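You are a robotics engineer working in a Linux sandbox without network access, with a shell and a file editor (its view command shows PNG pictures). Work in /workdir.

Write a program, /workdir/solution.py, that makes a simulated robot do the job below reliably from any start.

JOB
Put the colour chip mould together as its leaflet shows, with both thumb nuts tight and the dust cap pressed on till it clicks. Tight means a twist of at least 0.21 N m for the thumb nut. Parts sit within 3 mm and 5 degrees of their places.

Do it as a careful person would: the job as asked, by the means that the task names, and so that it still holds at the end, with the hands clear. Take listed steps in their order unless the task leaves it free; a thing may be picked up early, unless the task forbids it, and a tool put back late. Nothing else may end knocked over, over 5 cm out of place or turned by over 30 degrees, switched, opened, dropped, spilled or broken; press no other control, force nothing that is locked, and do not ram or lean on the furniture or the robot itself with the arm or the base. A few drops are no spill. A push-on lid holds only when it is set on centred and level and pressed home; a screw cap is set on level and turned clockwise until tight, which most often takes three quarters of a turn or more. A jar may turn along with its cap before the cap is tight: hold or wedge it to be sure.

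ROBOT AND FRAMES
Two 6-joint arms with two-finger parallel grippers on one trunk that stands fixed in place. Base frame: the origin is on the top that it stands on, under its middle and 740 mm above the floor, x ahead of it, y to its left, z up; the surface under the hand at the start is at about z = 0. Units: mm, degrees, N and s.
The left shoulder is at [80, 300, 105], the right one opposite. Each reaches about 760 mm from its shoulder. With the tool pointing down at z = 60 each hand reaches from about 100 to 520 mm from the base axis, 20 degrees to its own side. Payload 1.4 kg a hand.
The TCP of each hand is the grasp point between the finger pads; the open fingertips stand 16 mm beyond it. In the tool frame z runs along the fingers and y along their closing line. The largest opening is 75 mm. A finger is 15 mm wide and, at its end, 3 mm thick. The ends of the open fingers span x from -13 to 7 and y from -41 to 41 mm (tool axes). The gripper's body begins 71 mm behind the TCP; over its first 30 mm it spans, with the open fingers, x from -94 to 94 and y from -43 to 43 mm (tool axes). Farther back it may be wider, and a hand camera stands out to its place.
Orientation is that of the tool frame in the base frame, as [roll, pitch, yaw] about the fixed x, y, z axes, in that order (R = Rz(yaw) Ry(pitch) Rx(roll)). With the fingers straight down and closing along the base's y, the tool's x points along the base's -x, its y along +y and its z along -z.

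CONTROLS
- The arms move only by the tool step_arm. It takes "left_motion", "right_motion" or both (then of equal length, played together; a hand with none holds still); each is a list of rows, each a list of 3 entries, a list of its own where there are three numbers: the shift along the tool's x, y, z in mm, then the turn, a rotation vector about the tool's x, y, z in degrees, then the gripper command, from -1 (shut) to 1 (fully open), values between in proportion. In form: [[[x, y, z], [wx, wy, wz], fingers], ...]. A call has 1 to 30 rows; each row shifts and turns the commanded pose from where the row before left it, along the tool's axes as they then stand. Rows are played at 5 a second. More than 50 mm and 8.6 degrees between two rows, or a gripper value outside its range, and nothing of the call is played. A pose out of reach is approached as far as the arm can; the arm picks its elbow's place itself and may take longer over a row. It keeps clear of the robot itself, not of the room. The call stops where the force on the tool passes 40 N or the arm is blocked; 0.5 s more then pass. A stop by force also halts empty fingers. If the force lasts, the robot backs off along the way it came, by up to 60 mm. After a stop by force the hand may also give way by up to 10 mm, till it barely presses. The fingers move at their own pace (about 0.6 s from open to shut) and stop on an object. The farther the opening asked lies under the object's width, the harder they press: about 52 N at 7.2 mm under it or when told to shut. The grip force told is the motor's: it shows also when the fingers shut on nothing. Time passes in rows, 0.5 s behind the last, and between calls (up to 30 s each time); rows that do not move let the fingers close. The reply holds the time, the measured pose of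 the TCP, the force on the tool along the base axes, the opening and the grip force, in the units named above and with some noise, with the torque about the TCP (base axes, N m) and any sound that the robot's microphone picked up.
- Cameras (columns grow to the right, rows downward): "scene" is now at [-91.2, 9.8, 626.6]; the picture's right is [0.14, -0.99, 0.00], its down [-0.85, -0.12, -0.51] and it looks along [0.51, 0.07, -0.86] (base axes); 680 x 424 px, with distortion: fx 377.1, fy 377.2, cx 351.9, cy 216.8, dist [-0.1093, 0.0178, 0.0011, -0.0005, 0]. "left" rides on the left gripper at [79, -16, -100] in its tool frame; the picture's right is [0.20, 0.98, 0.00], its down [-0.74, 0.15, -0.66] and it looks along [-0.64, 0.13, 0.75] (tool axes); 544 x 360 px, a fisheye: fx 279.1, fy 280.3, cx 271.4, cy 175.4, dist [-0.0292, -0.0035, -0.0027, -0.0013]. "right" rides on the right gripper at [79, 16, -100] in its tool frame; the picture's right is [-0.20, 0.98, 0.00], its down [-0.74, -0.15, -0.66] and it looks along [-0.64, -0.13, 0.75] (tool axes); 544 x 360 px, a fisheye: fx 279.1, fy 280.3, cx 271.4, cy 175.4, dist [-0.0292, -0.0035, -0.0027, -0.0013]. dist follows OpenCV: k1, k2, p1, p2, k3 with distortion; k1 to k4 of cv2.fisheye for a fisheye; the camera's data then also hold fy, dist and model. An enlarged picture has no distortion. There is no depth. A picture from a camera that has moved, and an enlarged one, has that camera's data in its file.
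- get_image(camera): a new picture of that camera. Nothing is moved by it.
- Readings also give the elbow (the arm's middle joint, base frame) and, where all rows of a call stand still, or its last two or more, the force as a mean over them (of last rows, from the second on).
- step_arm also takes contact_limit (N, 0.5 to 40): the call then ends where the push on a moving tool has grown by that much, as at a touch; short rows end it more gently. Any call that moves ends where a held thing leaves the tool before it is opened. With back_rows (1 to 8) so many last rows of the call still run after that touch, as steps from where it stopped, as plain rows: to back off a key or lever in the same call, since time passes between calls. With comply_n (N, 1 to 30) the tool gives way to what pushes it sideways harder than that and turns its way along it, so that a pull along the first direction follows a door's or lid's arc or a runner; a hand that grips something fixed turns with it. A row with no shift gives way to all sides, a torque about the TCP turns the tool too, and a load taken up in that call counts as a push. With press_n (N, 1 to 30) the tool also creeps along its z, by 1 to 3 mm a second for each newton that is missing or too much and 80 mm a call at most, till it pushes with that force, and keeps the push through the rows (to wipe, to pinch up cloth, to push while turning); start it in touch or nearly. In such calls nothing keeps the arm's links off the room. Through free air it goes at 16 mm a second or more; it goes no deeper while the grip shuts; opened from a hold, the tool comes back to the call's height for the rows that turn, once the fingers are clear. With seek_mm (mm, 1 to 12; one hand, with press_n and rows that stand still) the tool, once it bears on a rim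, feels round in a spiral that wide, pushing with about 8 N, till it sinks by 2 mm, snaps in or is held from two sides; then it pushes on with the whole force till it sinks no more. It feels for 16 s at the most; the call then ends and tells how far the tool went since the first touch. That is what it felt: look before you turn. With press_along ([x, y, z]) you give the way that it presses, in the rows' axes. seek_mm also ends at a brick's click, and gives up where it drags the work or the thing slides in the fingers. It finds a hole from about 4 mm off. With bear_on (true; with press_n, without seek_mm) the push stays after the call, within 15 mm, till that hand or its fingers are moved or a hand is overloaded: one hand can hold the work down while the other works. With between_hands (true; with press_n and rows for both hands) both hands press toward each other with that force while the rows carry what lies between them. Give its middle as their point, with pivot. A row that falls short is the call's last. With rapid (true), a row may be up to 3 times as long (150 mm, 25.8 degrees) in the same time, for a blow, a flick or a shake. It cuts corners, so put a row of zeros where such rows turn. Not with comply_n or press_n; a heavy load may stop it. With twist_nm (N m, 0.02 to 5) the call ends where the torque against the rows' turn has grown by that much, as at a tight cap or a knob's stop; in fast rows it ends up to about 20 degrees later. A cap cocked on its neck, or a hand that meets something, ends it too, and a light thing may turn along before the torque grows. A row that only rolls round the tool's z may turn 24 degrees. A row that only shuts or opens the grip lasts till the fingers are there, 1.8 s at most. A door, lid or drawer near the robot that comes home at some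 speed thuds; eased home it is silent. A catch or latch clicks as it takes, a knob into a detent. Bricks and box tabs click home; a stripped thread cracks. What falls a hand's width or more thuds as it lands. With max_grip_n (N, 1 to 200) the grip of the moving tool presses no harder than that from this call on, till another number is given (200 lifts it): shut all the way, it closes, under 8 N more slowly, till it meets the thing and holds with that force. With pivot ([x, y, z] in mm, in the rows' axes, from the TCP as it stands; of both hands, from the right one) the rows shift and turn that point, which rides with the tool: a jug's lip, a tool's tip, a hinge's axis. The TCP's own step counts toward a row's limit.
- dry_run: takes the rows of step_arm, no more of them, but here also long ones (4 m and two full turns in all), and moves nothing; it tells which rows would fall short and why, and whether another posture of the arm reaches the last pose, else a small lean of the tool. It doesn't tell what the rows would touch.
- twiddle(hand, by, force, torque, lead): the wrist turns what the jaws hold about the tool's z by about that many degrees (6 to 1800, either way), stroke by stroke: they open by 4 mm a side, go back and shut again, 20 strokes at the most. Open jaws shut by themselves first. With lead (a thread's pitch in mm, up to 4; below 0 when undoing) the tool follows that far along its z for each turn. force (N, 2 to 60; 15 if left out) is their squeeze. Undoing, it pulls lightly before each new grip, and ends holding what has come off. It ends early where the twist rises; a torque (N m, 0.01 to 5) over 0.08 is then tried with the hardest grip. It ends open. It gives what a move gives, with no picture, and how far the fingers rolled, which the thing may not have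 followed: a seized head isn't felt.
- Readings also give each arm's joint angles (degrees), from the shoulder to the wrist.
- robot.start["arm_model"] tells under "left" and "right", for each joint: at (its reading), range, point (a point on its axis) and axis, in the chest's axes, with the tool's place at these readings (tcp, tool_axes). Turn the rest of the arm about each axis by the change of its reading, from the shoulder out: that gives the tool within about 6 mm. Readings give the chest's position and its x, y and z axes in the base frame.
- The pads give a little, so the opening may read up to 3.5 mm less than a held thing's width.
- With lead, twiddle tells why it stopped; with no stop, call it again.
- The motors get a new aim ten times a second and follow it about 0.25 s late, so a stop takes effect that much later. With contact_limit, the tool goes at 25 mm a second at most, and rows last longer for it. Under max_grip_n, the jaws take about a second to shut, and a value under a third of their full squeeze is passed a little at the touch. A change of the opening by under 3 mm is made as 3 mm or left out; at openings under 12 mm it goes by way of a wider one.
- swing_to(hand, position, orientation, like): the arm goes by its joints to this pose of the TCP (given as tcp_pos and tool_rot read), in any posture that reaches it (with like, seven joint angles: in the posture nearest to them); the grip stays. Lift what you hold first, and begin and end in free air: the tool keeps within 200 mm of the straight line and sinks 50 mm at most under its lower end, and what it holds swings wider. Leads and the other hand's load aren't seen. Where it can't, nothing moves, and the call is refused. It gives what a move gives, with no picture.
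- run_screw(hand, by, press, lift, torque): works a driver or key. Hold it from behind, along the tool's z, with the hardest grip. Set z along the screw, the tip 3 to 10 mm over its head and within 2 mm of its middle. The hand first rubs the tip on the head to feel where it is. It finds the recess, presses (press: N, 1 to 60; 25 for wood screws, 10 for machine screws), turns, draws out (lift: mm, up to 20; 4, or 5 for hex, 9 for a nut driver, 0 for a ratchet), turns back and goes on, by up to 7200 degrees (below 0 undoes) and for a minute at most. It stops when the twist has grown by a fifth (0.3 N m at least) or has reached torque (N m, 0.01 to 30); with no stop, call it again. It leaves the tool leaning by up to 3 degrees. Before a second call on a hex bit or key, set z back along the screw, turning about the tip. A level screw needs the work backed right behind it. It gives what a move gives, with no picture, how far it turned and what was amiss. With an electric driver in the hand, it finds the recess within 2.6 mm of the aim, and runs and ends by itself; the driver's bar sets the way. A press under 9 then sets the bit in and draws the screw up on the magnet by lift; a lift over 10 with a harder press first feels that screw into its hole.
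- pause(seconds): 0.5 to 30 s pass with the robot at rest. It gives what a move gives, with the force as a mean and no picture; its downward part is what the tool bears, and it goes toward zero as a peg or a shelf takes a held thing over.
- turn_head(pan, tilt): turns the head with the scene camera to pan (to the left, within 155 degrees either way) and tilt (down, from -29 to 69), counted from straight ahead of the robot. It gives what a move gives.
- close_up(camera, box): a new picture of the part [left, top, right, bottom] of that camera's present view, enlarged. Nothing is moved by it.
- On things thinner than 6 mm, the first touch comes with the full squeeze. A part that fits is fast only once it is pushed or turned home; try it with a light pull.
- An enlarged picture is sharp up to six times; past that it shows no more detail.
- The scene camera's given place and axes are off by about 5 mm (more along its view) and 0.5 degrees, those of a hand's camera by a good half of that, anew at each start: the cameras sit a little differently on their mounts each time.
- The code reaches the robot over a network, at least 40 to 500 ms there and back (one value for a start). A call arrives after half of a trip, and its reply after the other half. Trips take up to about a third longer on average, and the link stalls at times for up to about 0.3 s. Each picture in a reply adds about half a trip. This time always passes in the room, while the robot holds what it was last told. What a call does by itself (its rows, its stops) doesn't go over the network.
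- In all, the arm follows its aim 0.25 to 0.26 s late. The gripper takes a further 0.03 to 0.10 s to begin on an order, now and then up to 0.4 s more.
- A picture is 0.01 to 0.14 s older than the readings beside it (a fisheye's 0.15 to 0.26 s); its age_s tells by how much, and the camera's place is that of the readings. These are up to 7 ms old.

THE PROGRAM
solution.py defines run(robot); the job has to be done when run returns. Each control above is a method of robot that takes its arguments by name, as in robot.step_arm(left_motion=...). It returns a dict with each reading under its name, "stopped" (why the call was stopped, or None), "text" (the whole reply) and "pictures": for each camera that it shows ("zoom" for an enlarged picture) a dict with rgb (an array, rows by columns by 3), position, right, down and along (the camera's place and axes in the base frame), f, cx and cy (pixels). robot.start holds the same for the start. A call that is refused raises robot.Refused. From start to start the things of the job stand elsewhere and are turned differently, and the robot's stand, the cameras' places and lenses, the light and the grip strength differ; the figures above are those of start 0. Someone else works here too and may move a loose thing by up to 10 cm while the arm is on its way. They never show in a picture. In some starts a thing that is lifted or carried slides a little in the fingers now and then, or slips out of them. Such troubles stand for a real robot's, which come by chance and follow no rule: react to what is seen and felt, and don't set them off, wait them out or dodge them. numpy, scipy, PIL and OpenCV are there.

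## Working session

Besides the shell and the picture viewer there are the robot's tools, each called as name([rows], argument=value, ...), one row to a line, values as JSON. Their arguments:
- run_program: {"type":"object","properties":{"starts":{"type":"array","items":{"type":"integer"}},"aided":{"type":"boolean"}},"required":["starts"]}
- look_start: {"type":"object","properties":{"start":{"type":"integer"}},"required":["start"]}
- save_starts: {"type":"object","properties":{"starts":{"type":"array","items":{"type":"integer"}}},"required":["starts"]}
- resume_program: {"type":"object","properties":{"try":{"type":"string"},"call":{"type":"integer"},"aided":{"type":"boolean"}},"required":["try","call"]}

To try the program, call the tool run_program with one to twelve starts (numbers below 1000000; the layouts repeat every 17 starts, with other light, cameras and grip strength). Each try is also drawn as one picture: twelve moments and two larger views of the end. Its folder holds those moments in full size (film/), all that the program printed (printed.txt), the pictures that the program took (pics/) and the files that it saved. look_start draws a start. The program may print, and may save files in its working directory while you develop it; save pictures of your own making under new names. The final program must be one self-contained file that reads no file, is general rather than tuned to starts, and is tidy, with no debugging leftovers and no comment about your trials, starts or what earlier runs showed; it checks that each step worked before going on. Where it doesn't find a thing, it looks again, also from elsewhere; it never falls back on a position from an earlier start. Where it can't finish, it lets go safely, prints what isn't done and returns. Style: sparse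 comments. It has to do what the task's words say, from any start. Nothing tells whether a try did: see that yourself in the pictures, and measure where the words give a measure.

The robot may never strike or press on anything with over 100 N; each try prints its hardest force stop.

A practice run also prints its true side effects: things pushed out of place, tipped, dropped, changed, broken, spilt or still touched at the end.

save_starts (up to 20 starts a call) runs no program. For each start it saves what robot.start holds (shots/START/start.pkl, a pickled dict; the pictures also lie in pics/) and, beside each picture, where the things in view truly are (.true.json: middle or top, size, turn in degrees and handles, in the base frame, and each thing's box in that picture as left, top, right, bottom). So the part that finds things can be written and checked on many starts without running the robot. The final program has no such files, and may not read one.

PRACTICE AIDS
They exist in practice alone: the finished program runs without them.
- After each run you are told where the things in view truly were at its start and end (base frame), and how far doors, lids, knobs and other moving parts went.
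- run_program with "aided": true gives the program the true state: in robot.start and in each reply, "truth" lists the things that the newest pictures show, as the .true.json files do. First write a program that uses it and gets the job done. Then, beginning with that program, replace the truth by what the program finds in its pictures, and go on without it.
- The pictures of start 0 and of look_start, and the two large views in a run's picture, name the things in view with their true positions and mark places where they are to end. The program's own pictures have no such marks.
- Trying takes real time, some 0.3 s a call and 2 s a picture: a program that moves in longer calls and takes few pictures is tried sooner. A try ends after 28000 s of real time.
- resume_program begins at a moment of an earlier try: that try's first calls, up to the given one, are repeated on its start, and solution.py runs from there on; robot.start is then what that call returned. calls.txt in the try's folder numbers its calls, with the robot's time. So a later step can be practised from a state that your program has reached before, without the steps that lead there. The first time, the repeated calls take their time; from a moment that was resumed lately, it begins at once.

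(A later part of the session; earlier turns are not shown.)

```bash
cd /workdir; cat src/h_job.py src/h_znuts.py
```

```text
# ---------------------------------------------------------------- handling

class Seat:
    """A place for a part on what fills another seat.

    The part enters depth mm above it, from aside mm along its x, and may later go travel mm farther down.
    """

    def __init__(self, kind, under, local, depth, aside=0.0, travel=0.0):
        self.kind, self.under, self.local = kind, under, local
        self.depth, self.aside, self.travel = depth, aside, travel
        self.part = None

    @property
    def host(self):
        return self.under.part

    @property
    def T(self):
        return self.host.T @ self.local

    def nearest(self, part):
        """The pose in this seat that is nearest to the part's."""
        sunk = np.clip(-apply(inv(self.T), part.T[:3, 3])[2], 0, self.travel)
        return min(self.T @ shift(z=-sunk) @ self.kind.alike, key=lambda T: norm(twist_to(T, part.T)[3:]))

    def has(self, part, mm, degrees):
        T = self.nearest(part)
        return norm((T - part.T)[:3, 3]) < mm and self.kind.turn_between(T, part.T) < degrees


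class Hands(Lookout):
    """Takes parts and sets them into their seats."""

    def __init__(self, robot):
        super().__init__(robot)
        self.planner = Planner(self.arms, self.room)
        self.parked, self.calibrated, self.attempt = set(), set(), None

    def travel(self, arm, goal, least_lift=0):
        self.parked.discard(arm)
        for leg in self.planner.path(arm, goal, least_lift):
            arm.reach(leg, 45)

    def park(self, arm):
        if arm not in self.parked:
            aside = np.clip((self.board.T[1, 3] if self.board else 0) + 200 * arm.side, -300, 300)
            heading = spin(z=np.degrees(np.arcsin(aside / 330)))
            self.travel(arm, shift(60, 300 * arm.side) @ heading @ shift(330, 0, 190) @ spin(y=160), 8)
            self.parked.add(arm)

    def use(self, arm):
        for other in self.arms:
            if other is not arm:
                self.park(other)

    def peer(self, arm, point, yaw=0, lean=0, roll=0):
        """Brings the arm's camera over the point; tells whether it could."""
        heading = np.degrees(np.arctan2(*(point - arm.chain.point[0])[1::-1]))
        for outward in (0, 10, 20, 30, 40, -15, -30):
            R = (spin(z=heading) @ spin(y=-outward) @ spin(z=yaw) @ spin(y=180 + lean) @ spin(x=roll))
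            T = pose(point - apply(R, arm.seat[:3, 3] + (230 + outward) * unit(np.array([-0.42, 0, 0.9])))) @ R
            T = raised(T, max(0, 105 - apply(T, arm.shape.points)[:, 2].min()))
            if (np.isfinite(self.planner.rough_costs(arm, T[None], 0)) and self.planner.clearance(arm.shape, T, 30) > 20
                    and self.planner.allowed(arm, T)):
                self.use(arm)
                self.travel(arm, T)
                return True
        return False

    def peer_any(self, point, yaw=0, lean=0):
        """The arm whose camera has been brought over the point, if any."""
        arms = sorted(self.arms, key=lambda arm: norm(point - arm.chain.point[0]) + 150 * (arm in self.parked))
        return next((arm for arm in arms if self.peer(arm, point, yaw, lean)), None)

    def calibrate(self, arm):
        """Learns the errors of the arm and its camera from the fingers and the bolster."""
        fingers = Thing(self.belief, FINGERS, arm.T, np.zeros((6, 6)))
        fingers.put(arm.T, np.zeros((6, 6)), arm)
        seen = []
        for *attitude, opening in ((0, 0, 0, 70), (60, 15, -8, 40), (10, -22, 8, 15), (-60, 5, 8, 55)):
            arm.grip(opening)
            if self.peer(arm, self.bolster.T[:3, 3], *attitude):
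                view = arm.look(np.r_[self.outline(self.bolster), apply(arm.T, [(0, 0, -25)])])
                fingers.shape = arm.shape
                self.observe(fingers, view, 0.45)
                seen.append(self.observe(self.bolster, view))
        if seen and not any(seen):
            raise Lost(self.bolster)
        self.calibrated.add(arm)

    def rests(self, part):
        """Poses on free spots of the board in which the part may be put down to be gripped anew."""
        kind = part.kind
        faces = kind.faces[:1]
        if (part.T @ kind.alike)[:, 2, 2].max() < 0.94:
            stubby = kind.half[2] < 1.35 * kind.half[0]
            tips = ((0, 15), (0, -15), (15, 0), (-15, 0))[:stubby * (1 if kind.turned else 4)]
            faces = kind.faces + [spin(*tip) for tip in tips]
        poses = [spin(z=yaw) @ face for face in faces
                 for yaw in range(0, 1 if kind.turned and face[2, 2] ** 2 > 0.99 else 360, 30)]
        return [shift(x, y, BOARD_TOP - kind.bottom(T)) @ T for x, y in self.free_spots(part) for T in poses]

    def plan(self, part, seats):
        return self.planner.plan(part, [seat.T for seat in seats], self.rests(part))

    def approach(self, part, seats):
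        """Looks at the part from close by and settles on a way to grip it."""
        move = self.plan(part, seats)
        for yaw in (0, 60, -60, 0, 0):
            if move:
                arm, hover = move.arm, drawn_back(part.T @ move.take, Planner.HOVER)
                self.attempt = arm, part.T @ move.take
                self.use(arm)
                self.travel(arm, hover)
                arm.grip(min(75, move.width + 25))
            else:
                arm = self.peer_any(part.T[:3, 3], yaw)
                if not arm:
                    continue
                hover = arm.T
            self.inspect(arm, part)
            move = self.plan(part, seats)
            if move and move.arm is arm:
                off = twist_to(hover, drawn_back(part.T @ move.take, Planner.HOVER))
                if norm(off[:3]) < 25 and norm(off[3:]) < 25:
                    self.attempt = arm, part.T @ move.take
                    return move
        raise Lost(part)

    def take(self, part, move):
        arm = move.arm

        def at(height):
            return drawn_back(part.T @ move.take, height)

        arm.grip(move.opening[0])
        arm.go(at(Planner.HOVER - 10), 3)
        arm.go(at(apply(part.T, part.shape.points)[:, 2].max() - apply(at(0), PAD)[2] + 7), 1.5)
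        part.loosen((1, 1, 0), (0, 0, 1))
        if not self.observe(part, arm.look(self.outline(part, 4))):
            raise Lost(part)
        arm.go(at(4), 1.0)
        arm.go(at(0), 0.8)
        arm.grip(0, part.kind.squeeze)
        if abs(arm.opening - move.width + 1.5) > 3.5:
            arm.grip(move.opening[0])
            raise Lost(part)
        held, closing = inv(arm.T) @ part.T, move.take[:3, 1]
        held = pose(held[:3, 3] * (1, 0, 1), swing(held[:3, :3] @ closing, (0, 1, 0)) @ held[:3, :3])
        part.put(arm.T @ held, spread(held, (1.2, 0.3, 1.2), (0.7, 2, 0.7)), arm)
        arm.load, arm.origin = part, arm.T
        arm.go(drawn_back(arm.T, Planner.HOVER), 3, step=12)
        self.check_load(arm, arm.look(self.outline(part, 6)))

    def check_load(self, arm, view):
        """Finds how the part now lies in the fingers."""
        part = arm.load
        for slid in (1, 4, 10):
            self.belief.fade(part.own, 1, spread(part.local, (slid, 0.1, slid), (0.2, 2.5 * slid, 0.2)))
            if arm.opening > 3 and self.observe(part, view, 0.5):
                return
        raise Failed(f'the {part.kind.name} is not seen in the hand')

    def tool_for(self, goal, move):
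        """The tool's pose that brings its load to the goal."""
        part = move.arm.load
        T = goal @ move.leave @ inv(move.take)
        if part.kind.turned:
            R = (goal @ move.leave @ part.local)[:3, :3]
            T = pose(T[:3, 3], swing(R[:, 2], T[:3, 2]) @ R)
        return T @ inv(part.local)

    def release(self, arm, opening, up=UP):
        part, arm.load, arm.lag = arm.load, None, np.zeros(3)
        part.put(part.T, spread(part.T, 2, 3))
        arm.trace([raised(arm.T, -1)])
        arm.grip(opening)
        arm.trace([pose(up * (Planner.HOVER + 5)) @ arm.T], 8)

    def lower(self, arm, T, spare):
        """Lowers the load toward the tool's pose T till it bears on something."""
        arm.go(raised(T, spare), 1.5)
        for height in np.linspace(spare, -4, int(spare / 6) + 2)[1:]:
            arm.trace([raised(T, height)], 2.5)
            if arm.T[2, 3] - T[2, 3] > height + 5:
                break

    def put_down(self, move):
        arm = move.arm
        self.attempt = arm, move.goal @ move.leave
        self.travel(arm, raised(self.tool_for(move.goal, move), Planner.HOVER - 15))
        self.check_load(arm, arm.look(self.outline(arm.load, 6)))
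        self.lower(arm, self.tool_for(move.goal, move), 5)
        self.release(arm, move.opening[1])

    def put_back(self, arm):
        """Returns the load to where it was taken; forgets it if it has left the fingers."""
        part = arm.load
        arm.grip(0)
        if arm.opening < 3:
            arm.load = None
            self.forget(part)
            return
        arm.trace([raised(arm.T, 30)], 8)
        self.travel(arm, raised(arm.origin, Planner.HOVER))
        self.lower(arm, arm.origin, 20)
        self.release(arm, arm.opening + 10)

    def sight_mould(self, view, host=None):
        """Learns from the view where the mould stands, and a host part on it."""
        for shifted in (0.5, 4, 12):
            self.bolster.loosen((shifted, shifted, 0), (0, 0, shifted / 2))
            if any([self.observe(thing, view, 0.5) for thing in self.mould()[::-1] if thing.kind in (PLATE, BOLSTER)]):
                return host and host.kind not in (PLATE, BOLSTER) and self.observe(host, view)
        raise Lost(self.bolster)

    def stir(self, arm, T, radius):
        """Circles round T, to let the load find its way in."""
        hold, kind = pose(arm.load.T[:3, 3]), arm.load.kind
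        twist = 0 if kind.turned else 50 * radius / kind.radius ** 1.2
        a = np.linspace(0, 4 * np.pi, 17)
        size = np.abs(np.sin(a / 4)) ** 0.5
        arm.trace([shift(*(radius * k * np.array([np.cos(b), np.sin(b)]))) @ hold
                   @ spin(z=twist * k * np.sin(1.5 * b)) @ inv(hold) @ T for b, k in zip(a, size)])

    def height(self, arm, seat):
        return apply(inv(seat.T), arm.load.T[:3, 3])[2]

    def push_in(self, arm, seat, at):
        """Lowers the load step by step; the soft arm presses with about 0.7 N for each mm that it lags."""
        height, stuck = self.height(arm, seat), 0
        while height > (2.3 if stuck else 1.0):
            inside = height < seat.depth - 3
            if stuck > (3 if inside else 1):
                return False
            if stuck:
                self.stir(arm, at(height - (1 + 6 * stuck if inside else 4.5)), 2 if inside else 3.5)
            else:
                arm.trace([at(max(height - (12 if inside else 8), -5))], 3)
            height, before = self.height(arm, seat), height
            stuck = 0 if height < before - 1.5 else stuck + 1
        return True

    def insert(self, move, seat):
        arm, part, depth = move.arm, move.arm.load, seat.depth

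        def at(height, aside=0.0):
            return self.tool_for(seat.T @ shift(aside, 0, height), move) @ shift(*offset)

        def sight(points):
            view = arm.look(np.r_[points, self.outline(part, 3)])
            self.check_load(arm, view)
            self.sight_mould(view, seat.host)

        top = apply(self.bolster.T, self.bolster.shape.points)[:, 2].max()
        peek, offset = shift(y=45 * arm.side * (part.kind is PLATE)), (0, 0)
        self.attempt = arm, move.goal @ move.leave
        self.travel(arm, at(max(depth + 25, top + 8 - part.kind.bottom(seat.T)), seat.aside) @ peek)
        sight(self.outline(self.bolster))
        for offset in ((0, 0), (1.6, 0), (-1.6, 0), (0, 0), (0, 1.3), (0, -1.3), (3, 0), (-3, 0)):
            if arm.chain.slack(arm.joints(at(0))) < 1 or self.planner.clearance(arm.shape, at(0), 1, [part]) < -1:
                raise Failed(f'the {part.kind.name} has slid too far in the fingers')
            arm.go(at(depth + 7 + 4 * seat.aside, seat.aside) @ peek, 1.2, step=8)
            sight(apply(seat.T, corners(-part.kind.half - 15, part.kind.half + 15)))
            if seat.aside or part.kind is PLATE:
                arm.go(at(depth + 6, seat.aside), 1.2, 2, step=6)
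            for height in (4, 2.5):
                arm.go(at(depth + height, -0.1 * seat.aside), 0.5, 2)
            if self.push_in(arm, seat, at):
                return
            arm.trace([at(depth + 8)], 5)
        raise Failed(f'the {part.kind.name} does not go in')

    def confirm(self, view, part, seat):
        """Looks whether the part sits in the seat, and notes what it finds."""
        self.sight_mould(view, seat.host)
        T = seat.nearest(part)
        part.put(T, spread(T, (0.8, 0.8, 1.5), 1.2), seat.host)
        if self.observe(part, view) and seat.has(part, 2.8, 4.5):
            T = seat.nearest(part)
            T = moved(T, twist_to(T, part.T) * (0.6, 0.6, 0, 0, 0, 0.6))
            part.put(T, spread(T, (0.4, 0.4, 0.2), (0.2, 0.2, 0.5)), seat.host)
            seat.part = part
        else:
            part.put(part.T, spread(part.T, 3, 5))
        return seat.part

    def views_of(self, thing):
        """Yields pictures of the thing from several sides."""
        for yaw, lean in ((0, 10), (70, 0), (-70, 0)):
            if arm := self.peer_any(thing.T[:3, 3], yaw, lean):
                yield arm.look(self.outline(thing, max(0, 50 - thing.kind.radius)))

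    def face_axis(self, T, span):
        """The arm that best points down the z axis of T, its pose there, and how far it can roll either way."""
        options = []
        for arm in self.arms:
            tools = np.array([T @ spin(y=180) @ spin(z=a) for a in range(0, 360, 10)])
            costs = self.planner.rough_costs(arm, tools, -100) + [self.planner.own_cost(arm, T) / 2 for T in tools]
            for i in np.argsort(np.abs(arm.joints(tools)[:, 5]))[:19]:
                for n in range(span // 50, span // 10 + 1):
                    worst = costs[np.arange(i - n, i + n + 1) % 36].max()
                    options.append((worst - 2 * n + (arm in self.parked), arm, tools[i], 10 * n))
        for cost, arm, tool, span in sorted(options, key=lambda option: option[0])[:150]:
            rolls = [tool @ spin(z=a) for a in np.linspace(-span, span, span // 10 + 1)]
            if np.isfinite(cost):
                self.use(arm)
                if self.planner.allowed(arm, *rolls):
                    return arm, tool, span
        raise Failed('no hand reaches the mould from above')


class Nut:
    """A thumb nut on its stud, and the arm's hold on it."""
    PITCH = 1.25
    TRAVEL = 2120   # degrees from the stud's end to just short of the plate

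    def __init__(self, hands, seat):
        self.hands, self.seat, self.part, self.turned = hands, seat, seat.part, 0.0
        self.arm = self.facing = self.span = None

    def tool(self, roll):
        return pose(apply(self.part.T, (0, 0, 12)), self.facing[:3, :3]) @ spin(z=roll)

    def look(self):
        """Checks that the nut has come down as far as it was turned."""
        view = self.arm.look(self.hands.outline(self.part, 40))
        self.hands.sight_mould(view)
        for doubt in (0.2, 3):
            self.part.loosen((0.2, 0.2, doubt), 0)
            if self.hands.observe(self.part, view, 0.5):
                seen = (self.seat.local - self.part.local)[2, 3] / self.PITCH * 360
                self.turned = seen if abs(seen - self.turned) > 400 else self.turned
                return
        raise Lost(self.part)

    def work(self, tight):
        """Winds the nut down, and tightens it if asked to."""
        self.arm, self.facing, self.span = self.hands.face_axis(self.part.T @ shift(z=12), 100)
        self.arm.grip(39)
        self.hands.travel(self.arm, self.tool(-self.span) @ shift(z=-30))
        self.look()
        self.arm.go(self.tool(-self.span) @ shift(z=-14), 1.5)
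        self.wind()
        if tight:
            self.tighten()
        self.arm.grip(39)
        self.arm.trace([self.arm.T @ shift(z=-35)], 10)
        self.look()
        if self.turned < self.TRAVEL - 500:
            raise Failed('a thumb nut is not down')

    @property
    def roll(self):
        return twist_to(self.facing, self.arm.T)[5]

    def swing_to(self, roll, **options):
        rolls = np.linspace(self.roll, roll, int(abs(roll - self.roll) / 7.5) + 2)[1:]
        self.arm.trace([self.tool(a) for a in rolls], **options)

    def note(self, by):
        self.turned += by
        self.part.local = shift(z=-self.PITCH * by / 360) @ self.part.local

    def seize(self, squeeze):
        arm = self.arm
        if self.roll > 5 - self.span:
            arm.grip(39)
            self.swing_to(-self.span)
            self.look()
        arm.lag = arm.lag * (0, 0, 1)
        arm.go(self.tool(-self.span), 1.5, 3)
        arm.grip(0, squeeze)
        if abs(arm.opening - 26.5) > 2.5:
            raise Failed('a thumb nut is not in the fingers')

    def wind(self):
        for _ in range(3 * self.TRAVEL // (2 * self.span)):
            if self.turned > self.TRAVEL - 10:
                return
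            self.seize(25)
            start = self.roll
            try:
                self.swing_to(min(self.span, start + max(0, self.TRAVEL - self.turned)), twist_nm=0.25)
            except Failed:
                if self.turned + self.roll - start > self.TRAVEL - 400:
                    return
            finally:
                self.note(self.roll - start)
        raise Failed('a thumb nut does not run down')

    def tighten(self):
        """Turns in small steps till the twist is well over what is asked, or nearly so and the fingers slip."""
        arm, most, beyond = self.arm, 0.0, 0.0
        for _ in range(6):
            self.seize(200)
            start = roll = self.roll
            twist = 0.0
            try:
                while roll < self.span - 12 and most < 0.42 and beyond < 40:
                    step = np.clip((0.45 - twist) / 0.036, 3, 12)
                    roll, beyond = roll + step, beyond + step * (most > 0.33)
                    arm.trace([self.tool(roll)], still=2)
                    twist = arm.reply[arm.name + '_ft_torque'][2]
                    most = max(most, twist)
            finally:
                self.note(self.roll - start)
            if most > 0.42 or beyond >= 40:
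                return
        raise Failed('a thumb nut does not get tight')
```

```bash
cd /workdir; cat src/g_look.py src/i_job.py
```

```text
# ---------------------------------------------------------------- finding things

class Lost(Failed):
    """A part is not where it was believed to be."""

    def __init__(self, part):
        super().__init__(f'the {part.kind.name} is not where it was')
        self.part = part


class Lookout:
    """Knows the things in the room and finds them."""

    def __init__(self, robot):
        self.robot, self.belief = robot, Belief()
        self.head = Head(robot, self.belief)
        self.arms = [Arm(robot, name, self.belief) for name in ('left', 'right')]
        self.things, self.misled = [], []
        self.board = self.bolster = None
        self.add(STAND, np.eye(4), 0, 0)

    def add(self, kind, T, shifts, turns):
        self.things.append(Thing(self.belief, kind, T, spread(T, shifts, turns)))
        return self.things[-1]

    def forget(self, thing):
        for other in [other for other in self.things if other.parent is thing]:
            self.forget(other)
        self.things.remove(thing)
        self.misled.append((thing.kind, thing.T[:3, 3]))

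    def room(self):
        return self.things[1:]

    def mould(self):
        """The bolster and the parts that sit on it."""
        return [self.bolster] + [thing for thing in self.things if isinstance(thing.parent, Thing)]

    def loose(self, *kinds):
        return [thing for thing in self.things if thing.kind in kinds and not thing.parent]

    def missing(self, kind):
        return kind.count - sum(thing.kind is kind for thing in self.things)

    @staticmethod
    def outline(thing, margin=0.0):
        points = thing.shape.points
        return apply(thing.T, corners(points.min(0) - margin, points.max(0) + margin))

    def screen(self, view, thing, apart=()):
        """Notes in the view what may hide this thing."""
        hands = [arm for arm in self.arms if arm is view.camera and (thing is None or thing.kind is not FINGERS)]
        view.block([other for other in hands + self.things[1:] if other not in (thing, *apart)])

    def observe(self, thing, view, least=0.55):
        """Fits the thing where it is expected and learns from it if the picture bears it out."""
        self.screen(view, thing)
        fit = self.belief.match(thing, view)
        good = fit.score > least and fit.surprise < 40
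        if good:
            self.belief.learn(thing, view, fit)
        return good

    def floor(self, point, part=None):
        """The height of the highest top that lies under a point."""
        plumb = point - np.outer(range(0, 60, 3), UP)
        return max((apply(thing.T, solid.points)[:, 2].max() for thing in self.things[1:]
                    if thing is not part and (thing.parent or thing.kind in (BOARD, BOLSTER, PLATE))
                    for solid in thing.shape.solids if solid.distance(apply(inv(thing.T), plumb)).min() < 0.5),
                   default=0.0)

    def settle(self, part, T, view, doubt):
        """Takes the part to be at T, but resting on what lies under it."""
        kind = part.kind
        if kind.turned:
            T = max(T @ kind.alike[::24], key=lambda T: T[2, 2])
            T = pose(T[:3, 3]) @ spin(z=np.degrees(np.arctan2(T[1, 2], T[0, 2]))) @ spin(y=angle(T[:3, 2], UP))
        up = max([*T[:3, :3].T, *-T[:3, :3].T], key=lambda v: v[2])
        flat = angle(up, UP) < 4
        if flat:
            T = pose(T[:3, 3], swing(up, UP) @ T[:3, :3])
        levels = [self.floor(point, part) for point in T[:3, 3] + ring(0, 0, 0, doubt + 4, 8)]
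        if kind is PLATE:
            levels = [max(self.floor(apply(T, (x, 0, 0)), part) for x in range(-70, 71, 5))]
        sunk = min((level - kind.bottom(T) for level in levels), key=abs)
        if abs(sunk) < doubt + 5:
            T = pose(view.at_height(T[:3, 3], T[2, 3] + sunk), T[:3, :3])
        sure = flat and abs(sunk) < doubt + 5 and np.ptp(levels) < 2
        part.put(T, spread(T, (doubt, doubt, 0.6 if sure else 4), (0.4, 0.4, 4) if flat else 4))

    @staticmethod
    def guesses(kind, view, point, floor):
        """All the ways that a part may lie on that floor and be seen at this point."""
        return [pose(view.at_height(point, floor + T[2, 3]), T[:3, :3]) for T in kind.stances]

    def inspect(self, arm, part):
        """Finds from close by how a loose part lies, and whether a missing one lies near it."""
        kind, at = part.kind, part.T[:3, 3]
        view = arm.look(at + corners([-kind.radius - 25] * 3, [kind.radius + 25] * 3) * (1, 1, 0.3))
        self.screen(view, part)
        hits = sweep(kind, kind.shape, [part.T, *self.guesses(kind, view, at, kind.bottom(part.T))], view, 20)
        fit = polish(kind, kind.shape, hits, view, part.T)
        if not self.plausible(kind, fit, view, [other for other in self.loose(*PARTS[1:]) if other is not part]):
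            raise Lost(part)
        self.settle(part, fit.T, view, 4)
        if not self.observe(part, view):
            raise Lost(part)
        for other in PARTS[1:]:
            self.scan(other, [view], least=0.68)

    def plausible(self, kind, fit, view, others):
        """Whether a fit has clear edges and the right colour, and isn't just one of the others."""
        body = view.cover([apply(fit.T, solid.points) for solid in kind.shape.solids])
        taken = view.cover([points for thing in others + self.loose(STAND) for points in thing.bodies()])
        return (fit.score > 0.5 and fit.seen > 2.5 * kind.radius
                and view.tints[kind.colour][body].mean() > 0.3 and taken[body].mean() < 0.6)

    def seeds(self, kind, view, strict):
        """Points, each with the floor under it, where edges of this kind's colour are not yet explained."""
        scale = view.scale(view.at_height(view.eye[:3, 3] + view.eye[:3, 2], 10))
        known = [thing for thing in self.things if thing.kind in (STAND, LEAFLET)
                 or strict and not (kind is BOLSTER and thing in self.mould())]
        bodies = [body for thing in known for body in thing.bodies()]
        bodies += [body for arm in self.arms for body in arm.bodies()[-7 * (arm is view.camera):]]
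        tint = cv2.dilate(view.tints[kind.colour].astype(np.uint8), np.ones((5, 5))) > 0
        found = []
        for uv in view.knots(tint & ~view.cover(bodies, 3 * scale), (2 + 0.7 * kind.half[1]) * scale)[:12]:
            ray = view.ray(uv)
            if ray[2] < -0.3:
                line = [view.at_height(view.eye[:3, 3] + ray, z) for z in range(75, 9, -5)]
                point = next((p for p in line if p[2] < self.floor(p) + 12), line[-1])
                if -30 < point[0] < 540 and abs(point[1] - self.board.T[1, 3]) < 500:
                    found.append((point, min(self.floor(point), BOARD_TOP if kind is BOLSTER else 99)))
        return found

    def candidates(self, kind, shape, views, strict):
        """Fits of this kind with their views, the best first; places that have misled before count less."""
        def merit(entry):
            doubts = sum(norm(entry[0].T[:3, 3] - spot) < 20 for other, spot in self.misled if other is kind)
            return entry[0].evidence - 0.12 * min(doubts, 9 if entry[1].camera is self.head else 1) * entry[0].seen

        def whole(fit, view):
            return fit.seen and view.inside(view.pixels(apply(fit.T, shape.points))).mean() > (0.6 if kind.radius > 50 else 0.9)

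        seeds, found = [], []
        for view in views:
            self.screen(view, None, self.mould() if kind is BOLSTER else ())
            seeds += [(np.abs(view.pixels(point) / view.size - 0.5).max(), point, floor, view)
                      for point, floor in self.seeds(kind, view, strict)]
        seeds.sort(key=lambda seed: seed[0])
        for i, (_, point, floor, view) in enumerate(seeds):
            if all(seed[3] is view or norm(seed[1] - point) > 0.4 * kind.radius for seed in seeds[:i]):
                hits = sweep(kind, shape, self.guesses(kind, view, point, floor), view, 0.75 * kind.radius + 4)
                found.append((polish(kind, shape, hits[:3], view, fully=False), hits, view))
        best = []
        for fit, hits, view in sorted(found, key=lambda entry: -entry[0].seen * (entry[0].score - 0.3)):
            near = 0.6 * kind.radius * view.scale(fit.T[:3, 3])
            if whole(fit, view) and len(best) < 2 * kind.count + 2 and all(
                    norm(np.diff(view.pixels([fit.T[:3, 3], other.T[:3, 3]]), axis=0)) > near for other, _ in best):
                best.append((polish(kind, shape, [fit.T, *hits[3:]], view), view))
        return [entry for entry in sorted(best, key=merit, reverse=True) if merit(entry) > 0 and whole(*entry)]

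    def scan(self, kind, views, strict=True, least=0.56):
        """Adds the missing parts of this kind that the views show; unless strict, also on or before other things."""
        for fit, view in self.candidates(kind, kind.shape, views, strict) if self.missing(kind) else ():
            others = self.loose(*PARTS[1:]) + (self.loose(BOARD, PLATE, CLOTH) + self.mould() if strict else [])
            if self.missing(kind) and fit.score > least and self.plausible(kind, fit, view, others):
                part = self.add(kind, fit.T, 0, 0)
                self.settle(part, fit.T, view, 10)
                self.observe(part, view, 0.5)

    def tiles(self):
        """Close-ups from the head that cover the table round the board."""
        return [self.head.look(apply(self.board.T, corners((-130, -140, 0), (130, 140, 50)) + (x, y, 0)))
                for x in (-185, 75) for y in (-260, 0, 260)]

    def scan_closely(self, kinds, tiles, strict=True):
        """Scans the sharpest close-ups of all that the tiles leave unexplained."""
        views = []
        for point, _ in [seed for kind in kinds for tile in tiles for seed in self.seeds(kind, tile, strict)]:
            if not any(view.inside(view.pixels(point), 90).all() for view in views):
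                views.append(self.head.look([point]))
        for kind in kinds:
            self.scan(kind, tiles if kind is PLATE else views, strict)

    def locate_bolster(self, views):
        """Finds the bolster with all that it carries."""
        shape = bolster_shape()
        for thing in self.mould()[1:]:
            shape.join(thing.shape, inv(self.bolster.T) @ thing.T)
        for fit, view in self.candidates(BOLSTER, shape, views, True)[:1]:
            if fit.score > 0.55:
                self.bolster = self.bolster or self.add(BOLSTER, fit.T, 0, 0)
                self.settle(self.bolster, min(fit.T @ BOLSTER.alike, key=lambda T: norm(twist_to(T, self.bolster.T)[3:])),
                            view, 10)
                self.observe(self.bolster, view, 0.45)
                return True
        return False

    def locate_board(self, view):
        patches = view.patches('blue', BOARD_TOP)
        if patches:
            middle, size, yaw = cv2.minAreaRect(patches[0])
            T = shift(*middle) @ spin(z=(yaw + 90 * (size[0] > size[1]) + 90) % 180 - 90)
            self.board = self.board or self.add(BOARD, T, 0, 0)
            self.board.put(T, spread(T, (8, 12, 0), (0, 0, 1.5)))
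        return bool(patches)

    def locate_cloths(self, view):
        """Notes the heaps of cloth beside the board as mounds."""
        for rim in view.patches('orange', 0):
            rim, layers = np.c_[rim, np.zeros(len(rim))], []
            for z, share in ((0, 0.95), (35, 0.9), (70, 0.7)):
                cut = cv2.intersectConvexConvex(*(np.float32(view.at_height(rim, h)[:, :2]) for h in (0, z + 1)))[1]
                if cut is not None:
                    layers += [(*p, z) for p in cut.mean(0) + share * (cut[:, 0] - cut.mean(0))]
            if layers[-1][2]:
                self.add(CLOTH, np.eye(4), 0, 0).shape = Shape(4.0, [Solid(layers)])

    def free_spots(self, part):
        """A few places on the board that lie well clear of everything."""
        probe = Shape(1.0, [block((-1, -1, 0), (1, 1, 1))])
        grid = [apply(self.board.T, (x, y, 15)) for x in range(-105, 106, 30) for y in range(-270, 271, 30)]
        others = [thing for thing in self.things[1:] if thing is not part]
        shapes = [(Shape(1.0, thing.shape.solids[thing is self.board:]), thing.T) for thing in others]
        free = np.array([min(gap(probe, pose(p), shape, T, 70) for shape, T in shapes) for p in grid])
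        merit = np.where(free > part.kind.radius + 12, free - 0.1 * norm(grid - self.bolster.T[:3, 3], axis=1), -np.inf)
        spots = []
        while len(spots) < 5 and np.isfinite(merit.max()):
            spots.append(grid[merit.argmax()][:2])
            merit[norm(np.array(grid)[:, :2] - spots[-1], axis=1) < 80] = -np.inf
        return spots


# ---------------------------------------------------------------- the job

class Job(Hands):
    def __init__(self, robot):
        super().__init__(robot)
        ends = np.eye(4), spin(z=180)
        self.base = base = Seat(BOLSTER, None, np.eye(4), 0)
        inserts = [Seat(INSERT, base, end @ shift(28.5, 0, 1), 12, 3.5) for end in ends]
        plate = Seat(PLATE, base, shift(z=21), 32.3)
        bush = Seat(BUSH, plate, shift(z=10.2), 13.8)
        self.seats = [Seat(RUNNER, base, shift(z=1), 12), *inserts,
                      *(Seat(CORE_PIN, insert, shift(9.3, 11, 12), 14) for insert in inserts),
                      *(Seat(GUIDE_PIN, base, end @ shift(58, -16, 9), 12) for end in ends), plate,
                      *(Seat(NUT, base, end @ shift(80, 0, 44.4), 10.9, travel=7.5) for end in ends), bush,
                      Seat(RING, bush, shift(z=2.3), 20.2), Seat(CAP, bush, shift(z=18.8), 6.2, travel=1.8)]
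        self.reviewed = self.clicked = False
        self.nuts, self.turns = {}, 0

    def overview(self):
        """Parks the arms and turns the head to the board."""
        for arm in self.arms:
            self.park(arm)
        return self.head.face(self.board.T[:3, 3])

    def survey(self):
        del self.things[1:]
        self.board = self.bolster = None
        view = View(self.head.lens, self.head)
        for y in (0, 400, -400, None):
            if self.locate_board(view):
                break
            if y is None:
                raise Failed('the kit board is not in sight')
            view = self.head.face((300, y))
        view = self.overview()
        self.locate_board(view)
        self.observe(self.board, view, 0.45)
        self.observe(self.add(LEAFLET, self.board.T @ shift(182, 0, 2), (8, 25, 0), (0, 0, 3)), view, 0.45)
        self.locate_cloths(view)
        tiles = self.find_bolster()
        self.scan(PLATE, tiles)
        self.scan_closely(PARTS[1:], tiles)
        self.base.part = self.bolster

    def find_bolster(self):
        for pan in (0, 120, -120):
            self.overview()
            self.head.face(self.board.T[:3, 3] + (0, pan, 0))
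            tiles = self.tiles()
            if self.locate_bolster(tiles):
                return tiles
        raise Failed('the bolster is not in sight')

    def find(self, kind):
        """Looks with the head, then with the hands, till a loose part of this kind is known."""
        for strict in (True, False):
            if not self.loose(kind):
                self.overview()
                self.scan_closely([kind], self.tiles(), strict)
        points = apply(self.board.T, [(x, y, BOARD_TOP) for x in (130, -40, -200) for y in range(-340, 341, 170)])
        for point in sorted(points, key=lambda point: min(norm(point - arm.chain.point[0]) for arm in self.arms)):
            if not self.loose(kind) and (arm := self.peer_any(point)):
                view = arm.look(point + corners([-120, -120, 0], [120, 120, 30]))
                for strict in (True, False):
                    self.scan(kind, [view], strict, 0.66 - 0.06 * strict)
        if not self.loose(kind):
            raise Failed(f'no {kind.name} is in sight')

    def forget(self, thing):
        super().forget(thing)
        for seat in self.seats:
            if seat.part is thing:
                seat.part = None
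                self.turns = 0 if seat.kind is NUT else self.turns

    def free_hands(self):
        for arm in self.arms:
            if arm.load:
                self.put_back(arm)
            elif arm not in self.parked:
                arm.grip(min(75, arm.opening + 10))
                arm.trace([drawn_back(arm.T, np.clip(130 - arm.T[2, 3], 0, 50))], 10)

    def recover(self, trouble):
        """Frees the hands after a mishap and finds what has gone astray."""
        if self.attempt:
            self.planner.spurned.append(self.attempt)
            self.attempt = None
        self.free_hands()
        if isinstance(trouble, Lost) and trouble.part is self.bolster:
            self.find_bolster()
        elif isinstance(trouble, Lost) and trouble.part in self.things:
            self.forget(trouble.part)

    def install(self, kind, seats):
        """Brings a part of this kind one move nearer to one of the seats."""
        self.find(kind)
        for part in self.loose(kind):
            for seat in seats:
                if seat.has(part, 9, 15) and any(self.confirm(view, part, seat) for view in self.views_of(part)):
                    return
        part = min(self.loose(kind), key=lambda part: getattr(self.plan(part, seats), 'cost', np.inf))
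        move = self.approach(part, seats)
        self.take(part, move)
        if move.seat is None:
            return self.put_down(move)
        arm, seat = move.arm, seats[move.seat]
        arm.snapped = False
        self.insert(move, seat)
        self.release(arm, move.opening[1], seat.T[:3, 2])
        self.clicked = kind is CAP and arm.snapped
        self.confirm(arm.look(self.outline(part, 30)), part, seat)

    def review(self):
        """Checks that all parts set so far are still in their seats."""
        doubtful = [seat for seat in self.seats if seat.part]
        for view in self.views_of(self.bolster):
            self.sight_mould(view)
            for seat in doubtful:
                seat.part.loosen(0.3, 0.3)
            doubtful = [seat for seat in doubtful if not (self.observe(seat.part, view, 0.5) and seat.has(seat.part, 3, 5))]
            if not doubtful:
                break
        for seat in doubtful:
            if seat.part:
                self.forget(seat.part)
        self.reviewed = True

    def screw_down(self, seats):
        """Winds both nuts nearly home before either is tightened, so that the plate stays level."""
        seat = seats[self.turns % 2]
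        if seat.part not in self.nuts:
            self.nuts[seat.part] = Nut(self, seat)
        self.nuts[seat.part].work(tight=self.turns > 0)
        self.turns += 1

    def press(self, cap):
        """Presses the cap with the shut fingers, harder and harder, till it snaps on."""
        arm, facing, _ = self.face_axis(cap.T @ shift(z=24), 0)

        def at(depth):
            return pose(apply(cap.T, (0, 0, 8 - depth)), facing[:3, :3]) @ pose(-PAD)

        def look():
            view = arm.look(self.outline(cap, 45))
            self.sight_mould(view)
            cap.loosen((0.5, 0.5, 1), 0.5)
            if not self.observe(cap, view):
                raise Lost(cap)

        arm.grip(0, 200)
        self.travel(arm, at(-30))
        look()
        arm.go(at(-10), 1.5)
        arm.go(at(-2), 0.7)
        arm.snapped, rest = False, arm.reply[arm.name + '_contact_force'][2]
        for depth in range(8, 100, 6):
            arm.trace([at(depth)], 3, still=2)
            if arm.snapped or arm.reply[arm.name + '_contact_force'][2] > min(35, rest + 31):
                break
        self.clicked = arm.snapped
        arm.trace([at(-30)], 8)
        look()

    def next_step(self):
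        """What is to be done next, in the leaflet's order, and the way to do it."""
        nuts = [seat for seat in self.seats if seat.kind is NUT]
        if not self.base.part:
            return 'finding the kit', self.survey
        for arm in self.arms:
            if arm not in self.calibrated:
                return f'learning the errors of the {arm.name} arm', lambda: self.calibrate(arm)
        for seat in self.seats:
            if seat.kind is BUSH and self.turns < 4:
                return f'turning the thumb nuts, round {self.turns + 1}', lambda: self.screw_down(nuts)
            if seat.kind is PLATE and not self.reviewed:
                return 'checking the parts under the top plate', self.review
            if not seat.part:
                seats = [other for other in self.seats if other.kind is seat.kind and not other.part]
                return f'setting in the {seat.kind.name}', lambda: self.install(seat.kind, seats)
        if not self.clicked:
            return 'pressing the dust cap on', lambda: self.press(self.seats[-1].part)

    def build(self):
        tries, trouble = Counter(), None
        while step := self.next_step():
            name, action = step
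            tries[name] += 1
            if tries[name] > 20:
                raise Failed(f'{name} and all after it ({trouble})')
            try:
                if trouble:
                    trouble = self.recover(trouble)
                else:
                    action()
                    self.attempt = None
            except Exception as failure:
                trouble = failure

    def withdraw(self):
        self.free_hands()
        for arm in self.arms:
            self.park(arm)


def run(robot):
    job = Job(robot)
    try:
        job.build()
        print('The mould is together, its nuts are tight and the cap has clicked.')
    except Failed as trouble:
        print('Not done:', trouble)
    for _ in range(3):
        try:
            return job.withdraw()
        except Exception as trouble:
            print('The hands are not parked:', trouble)
```

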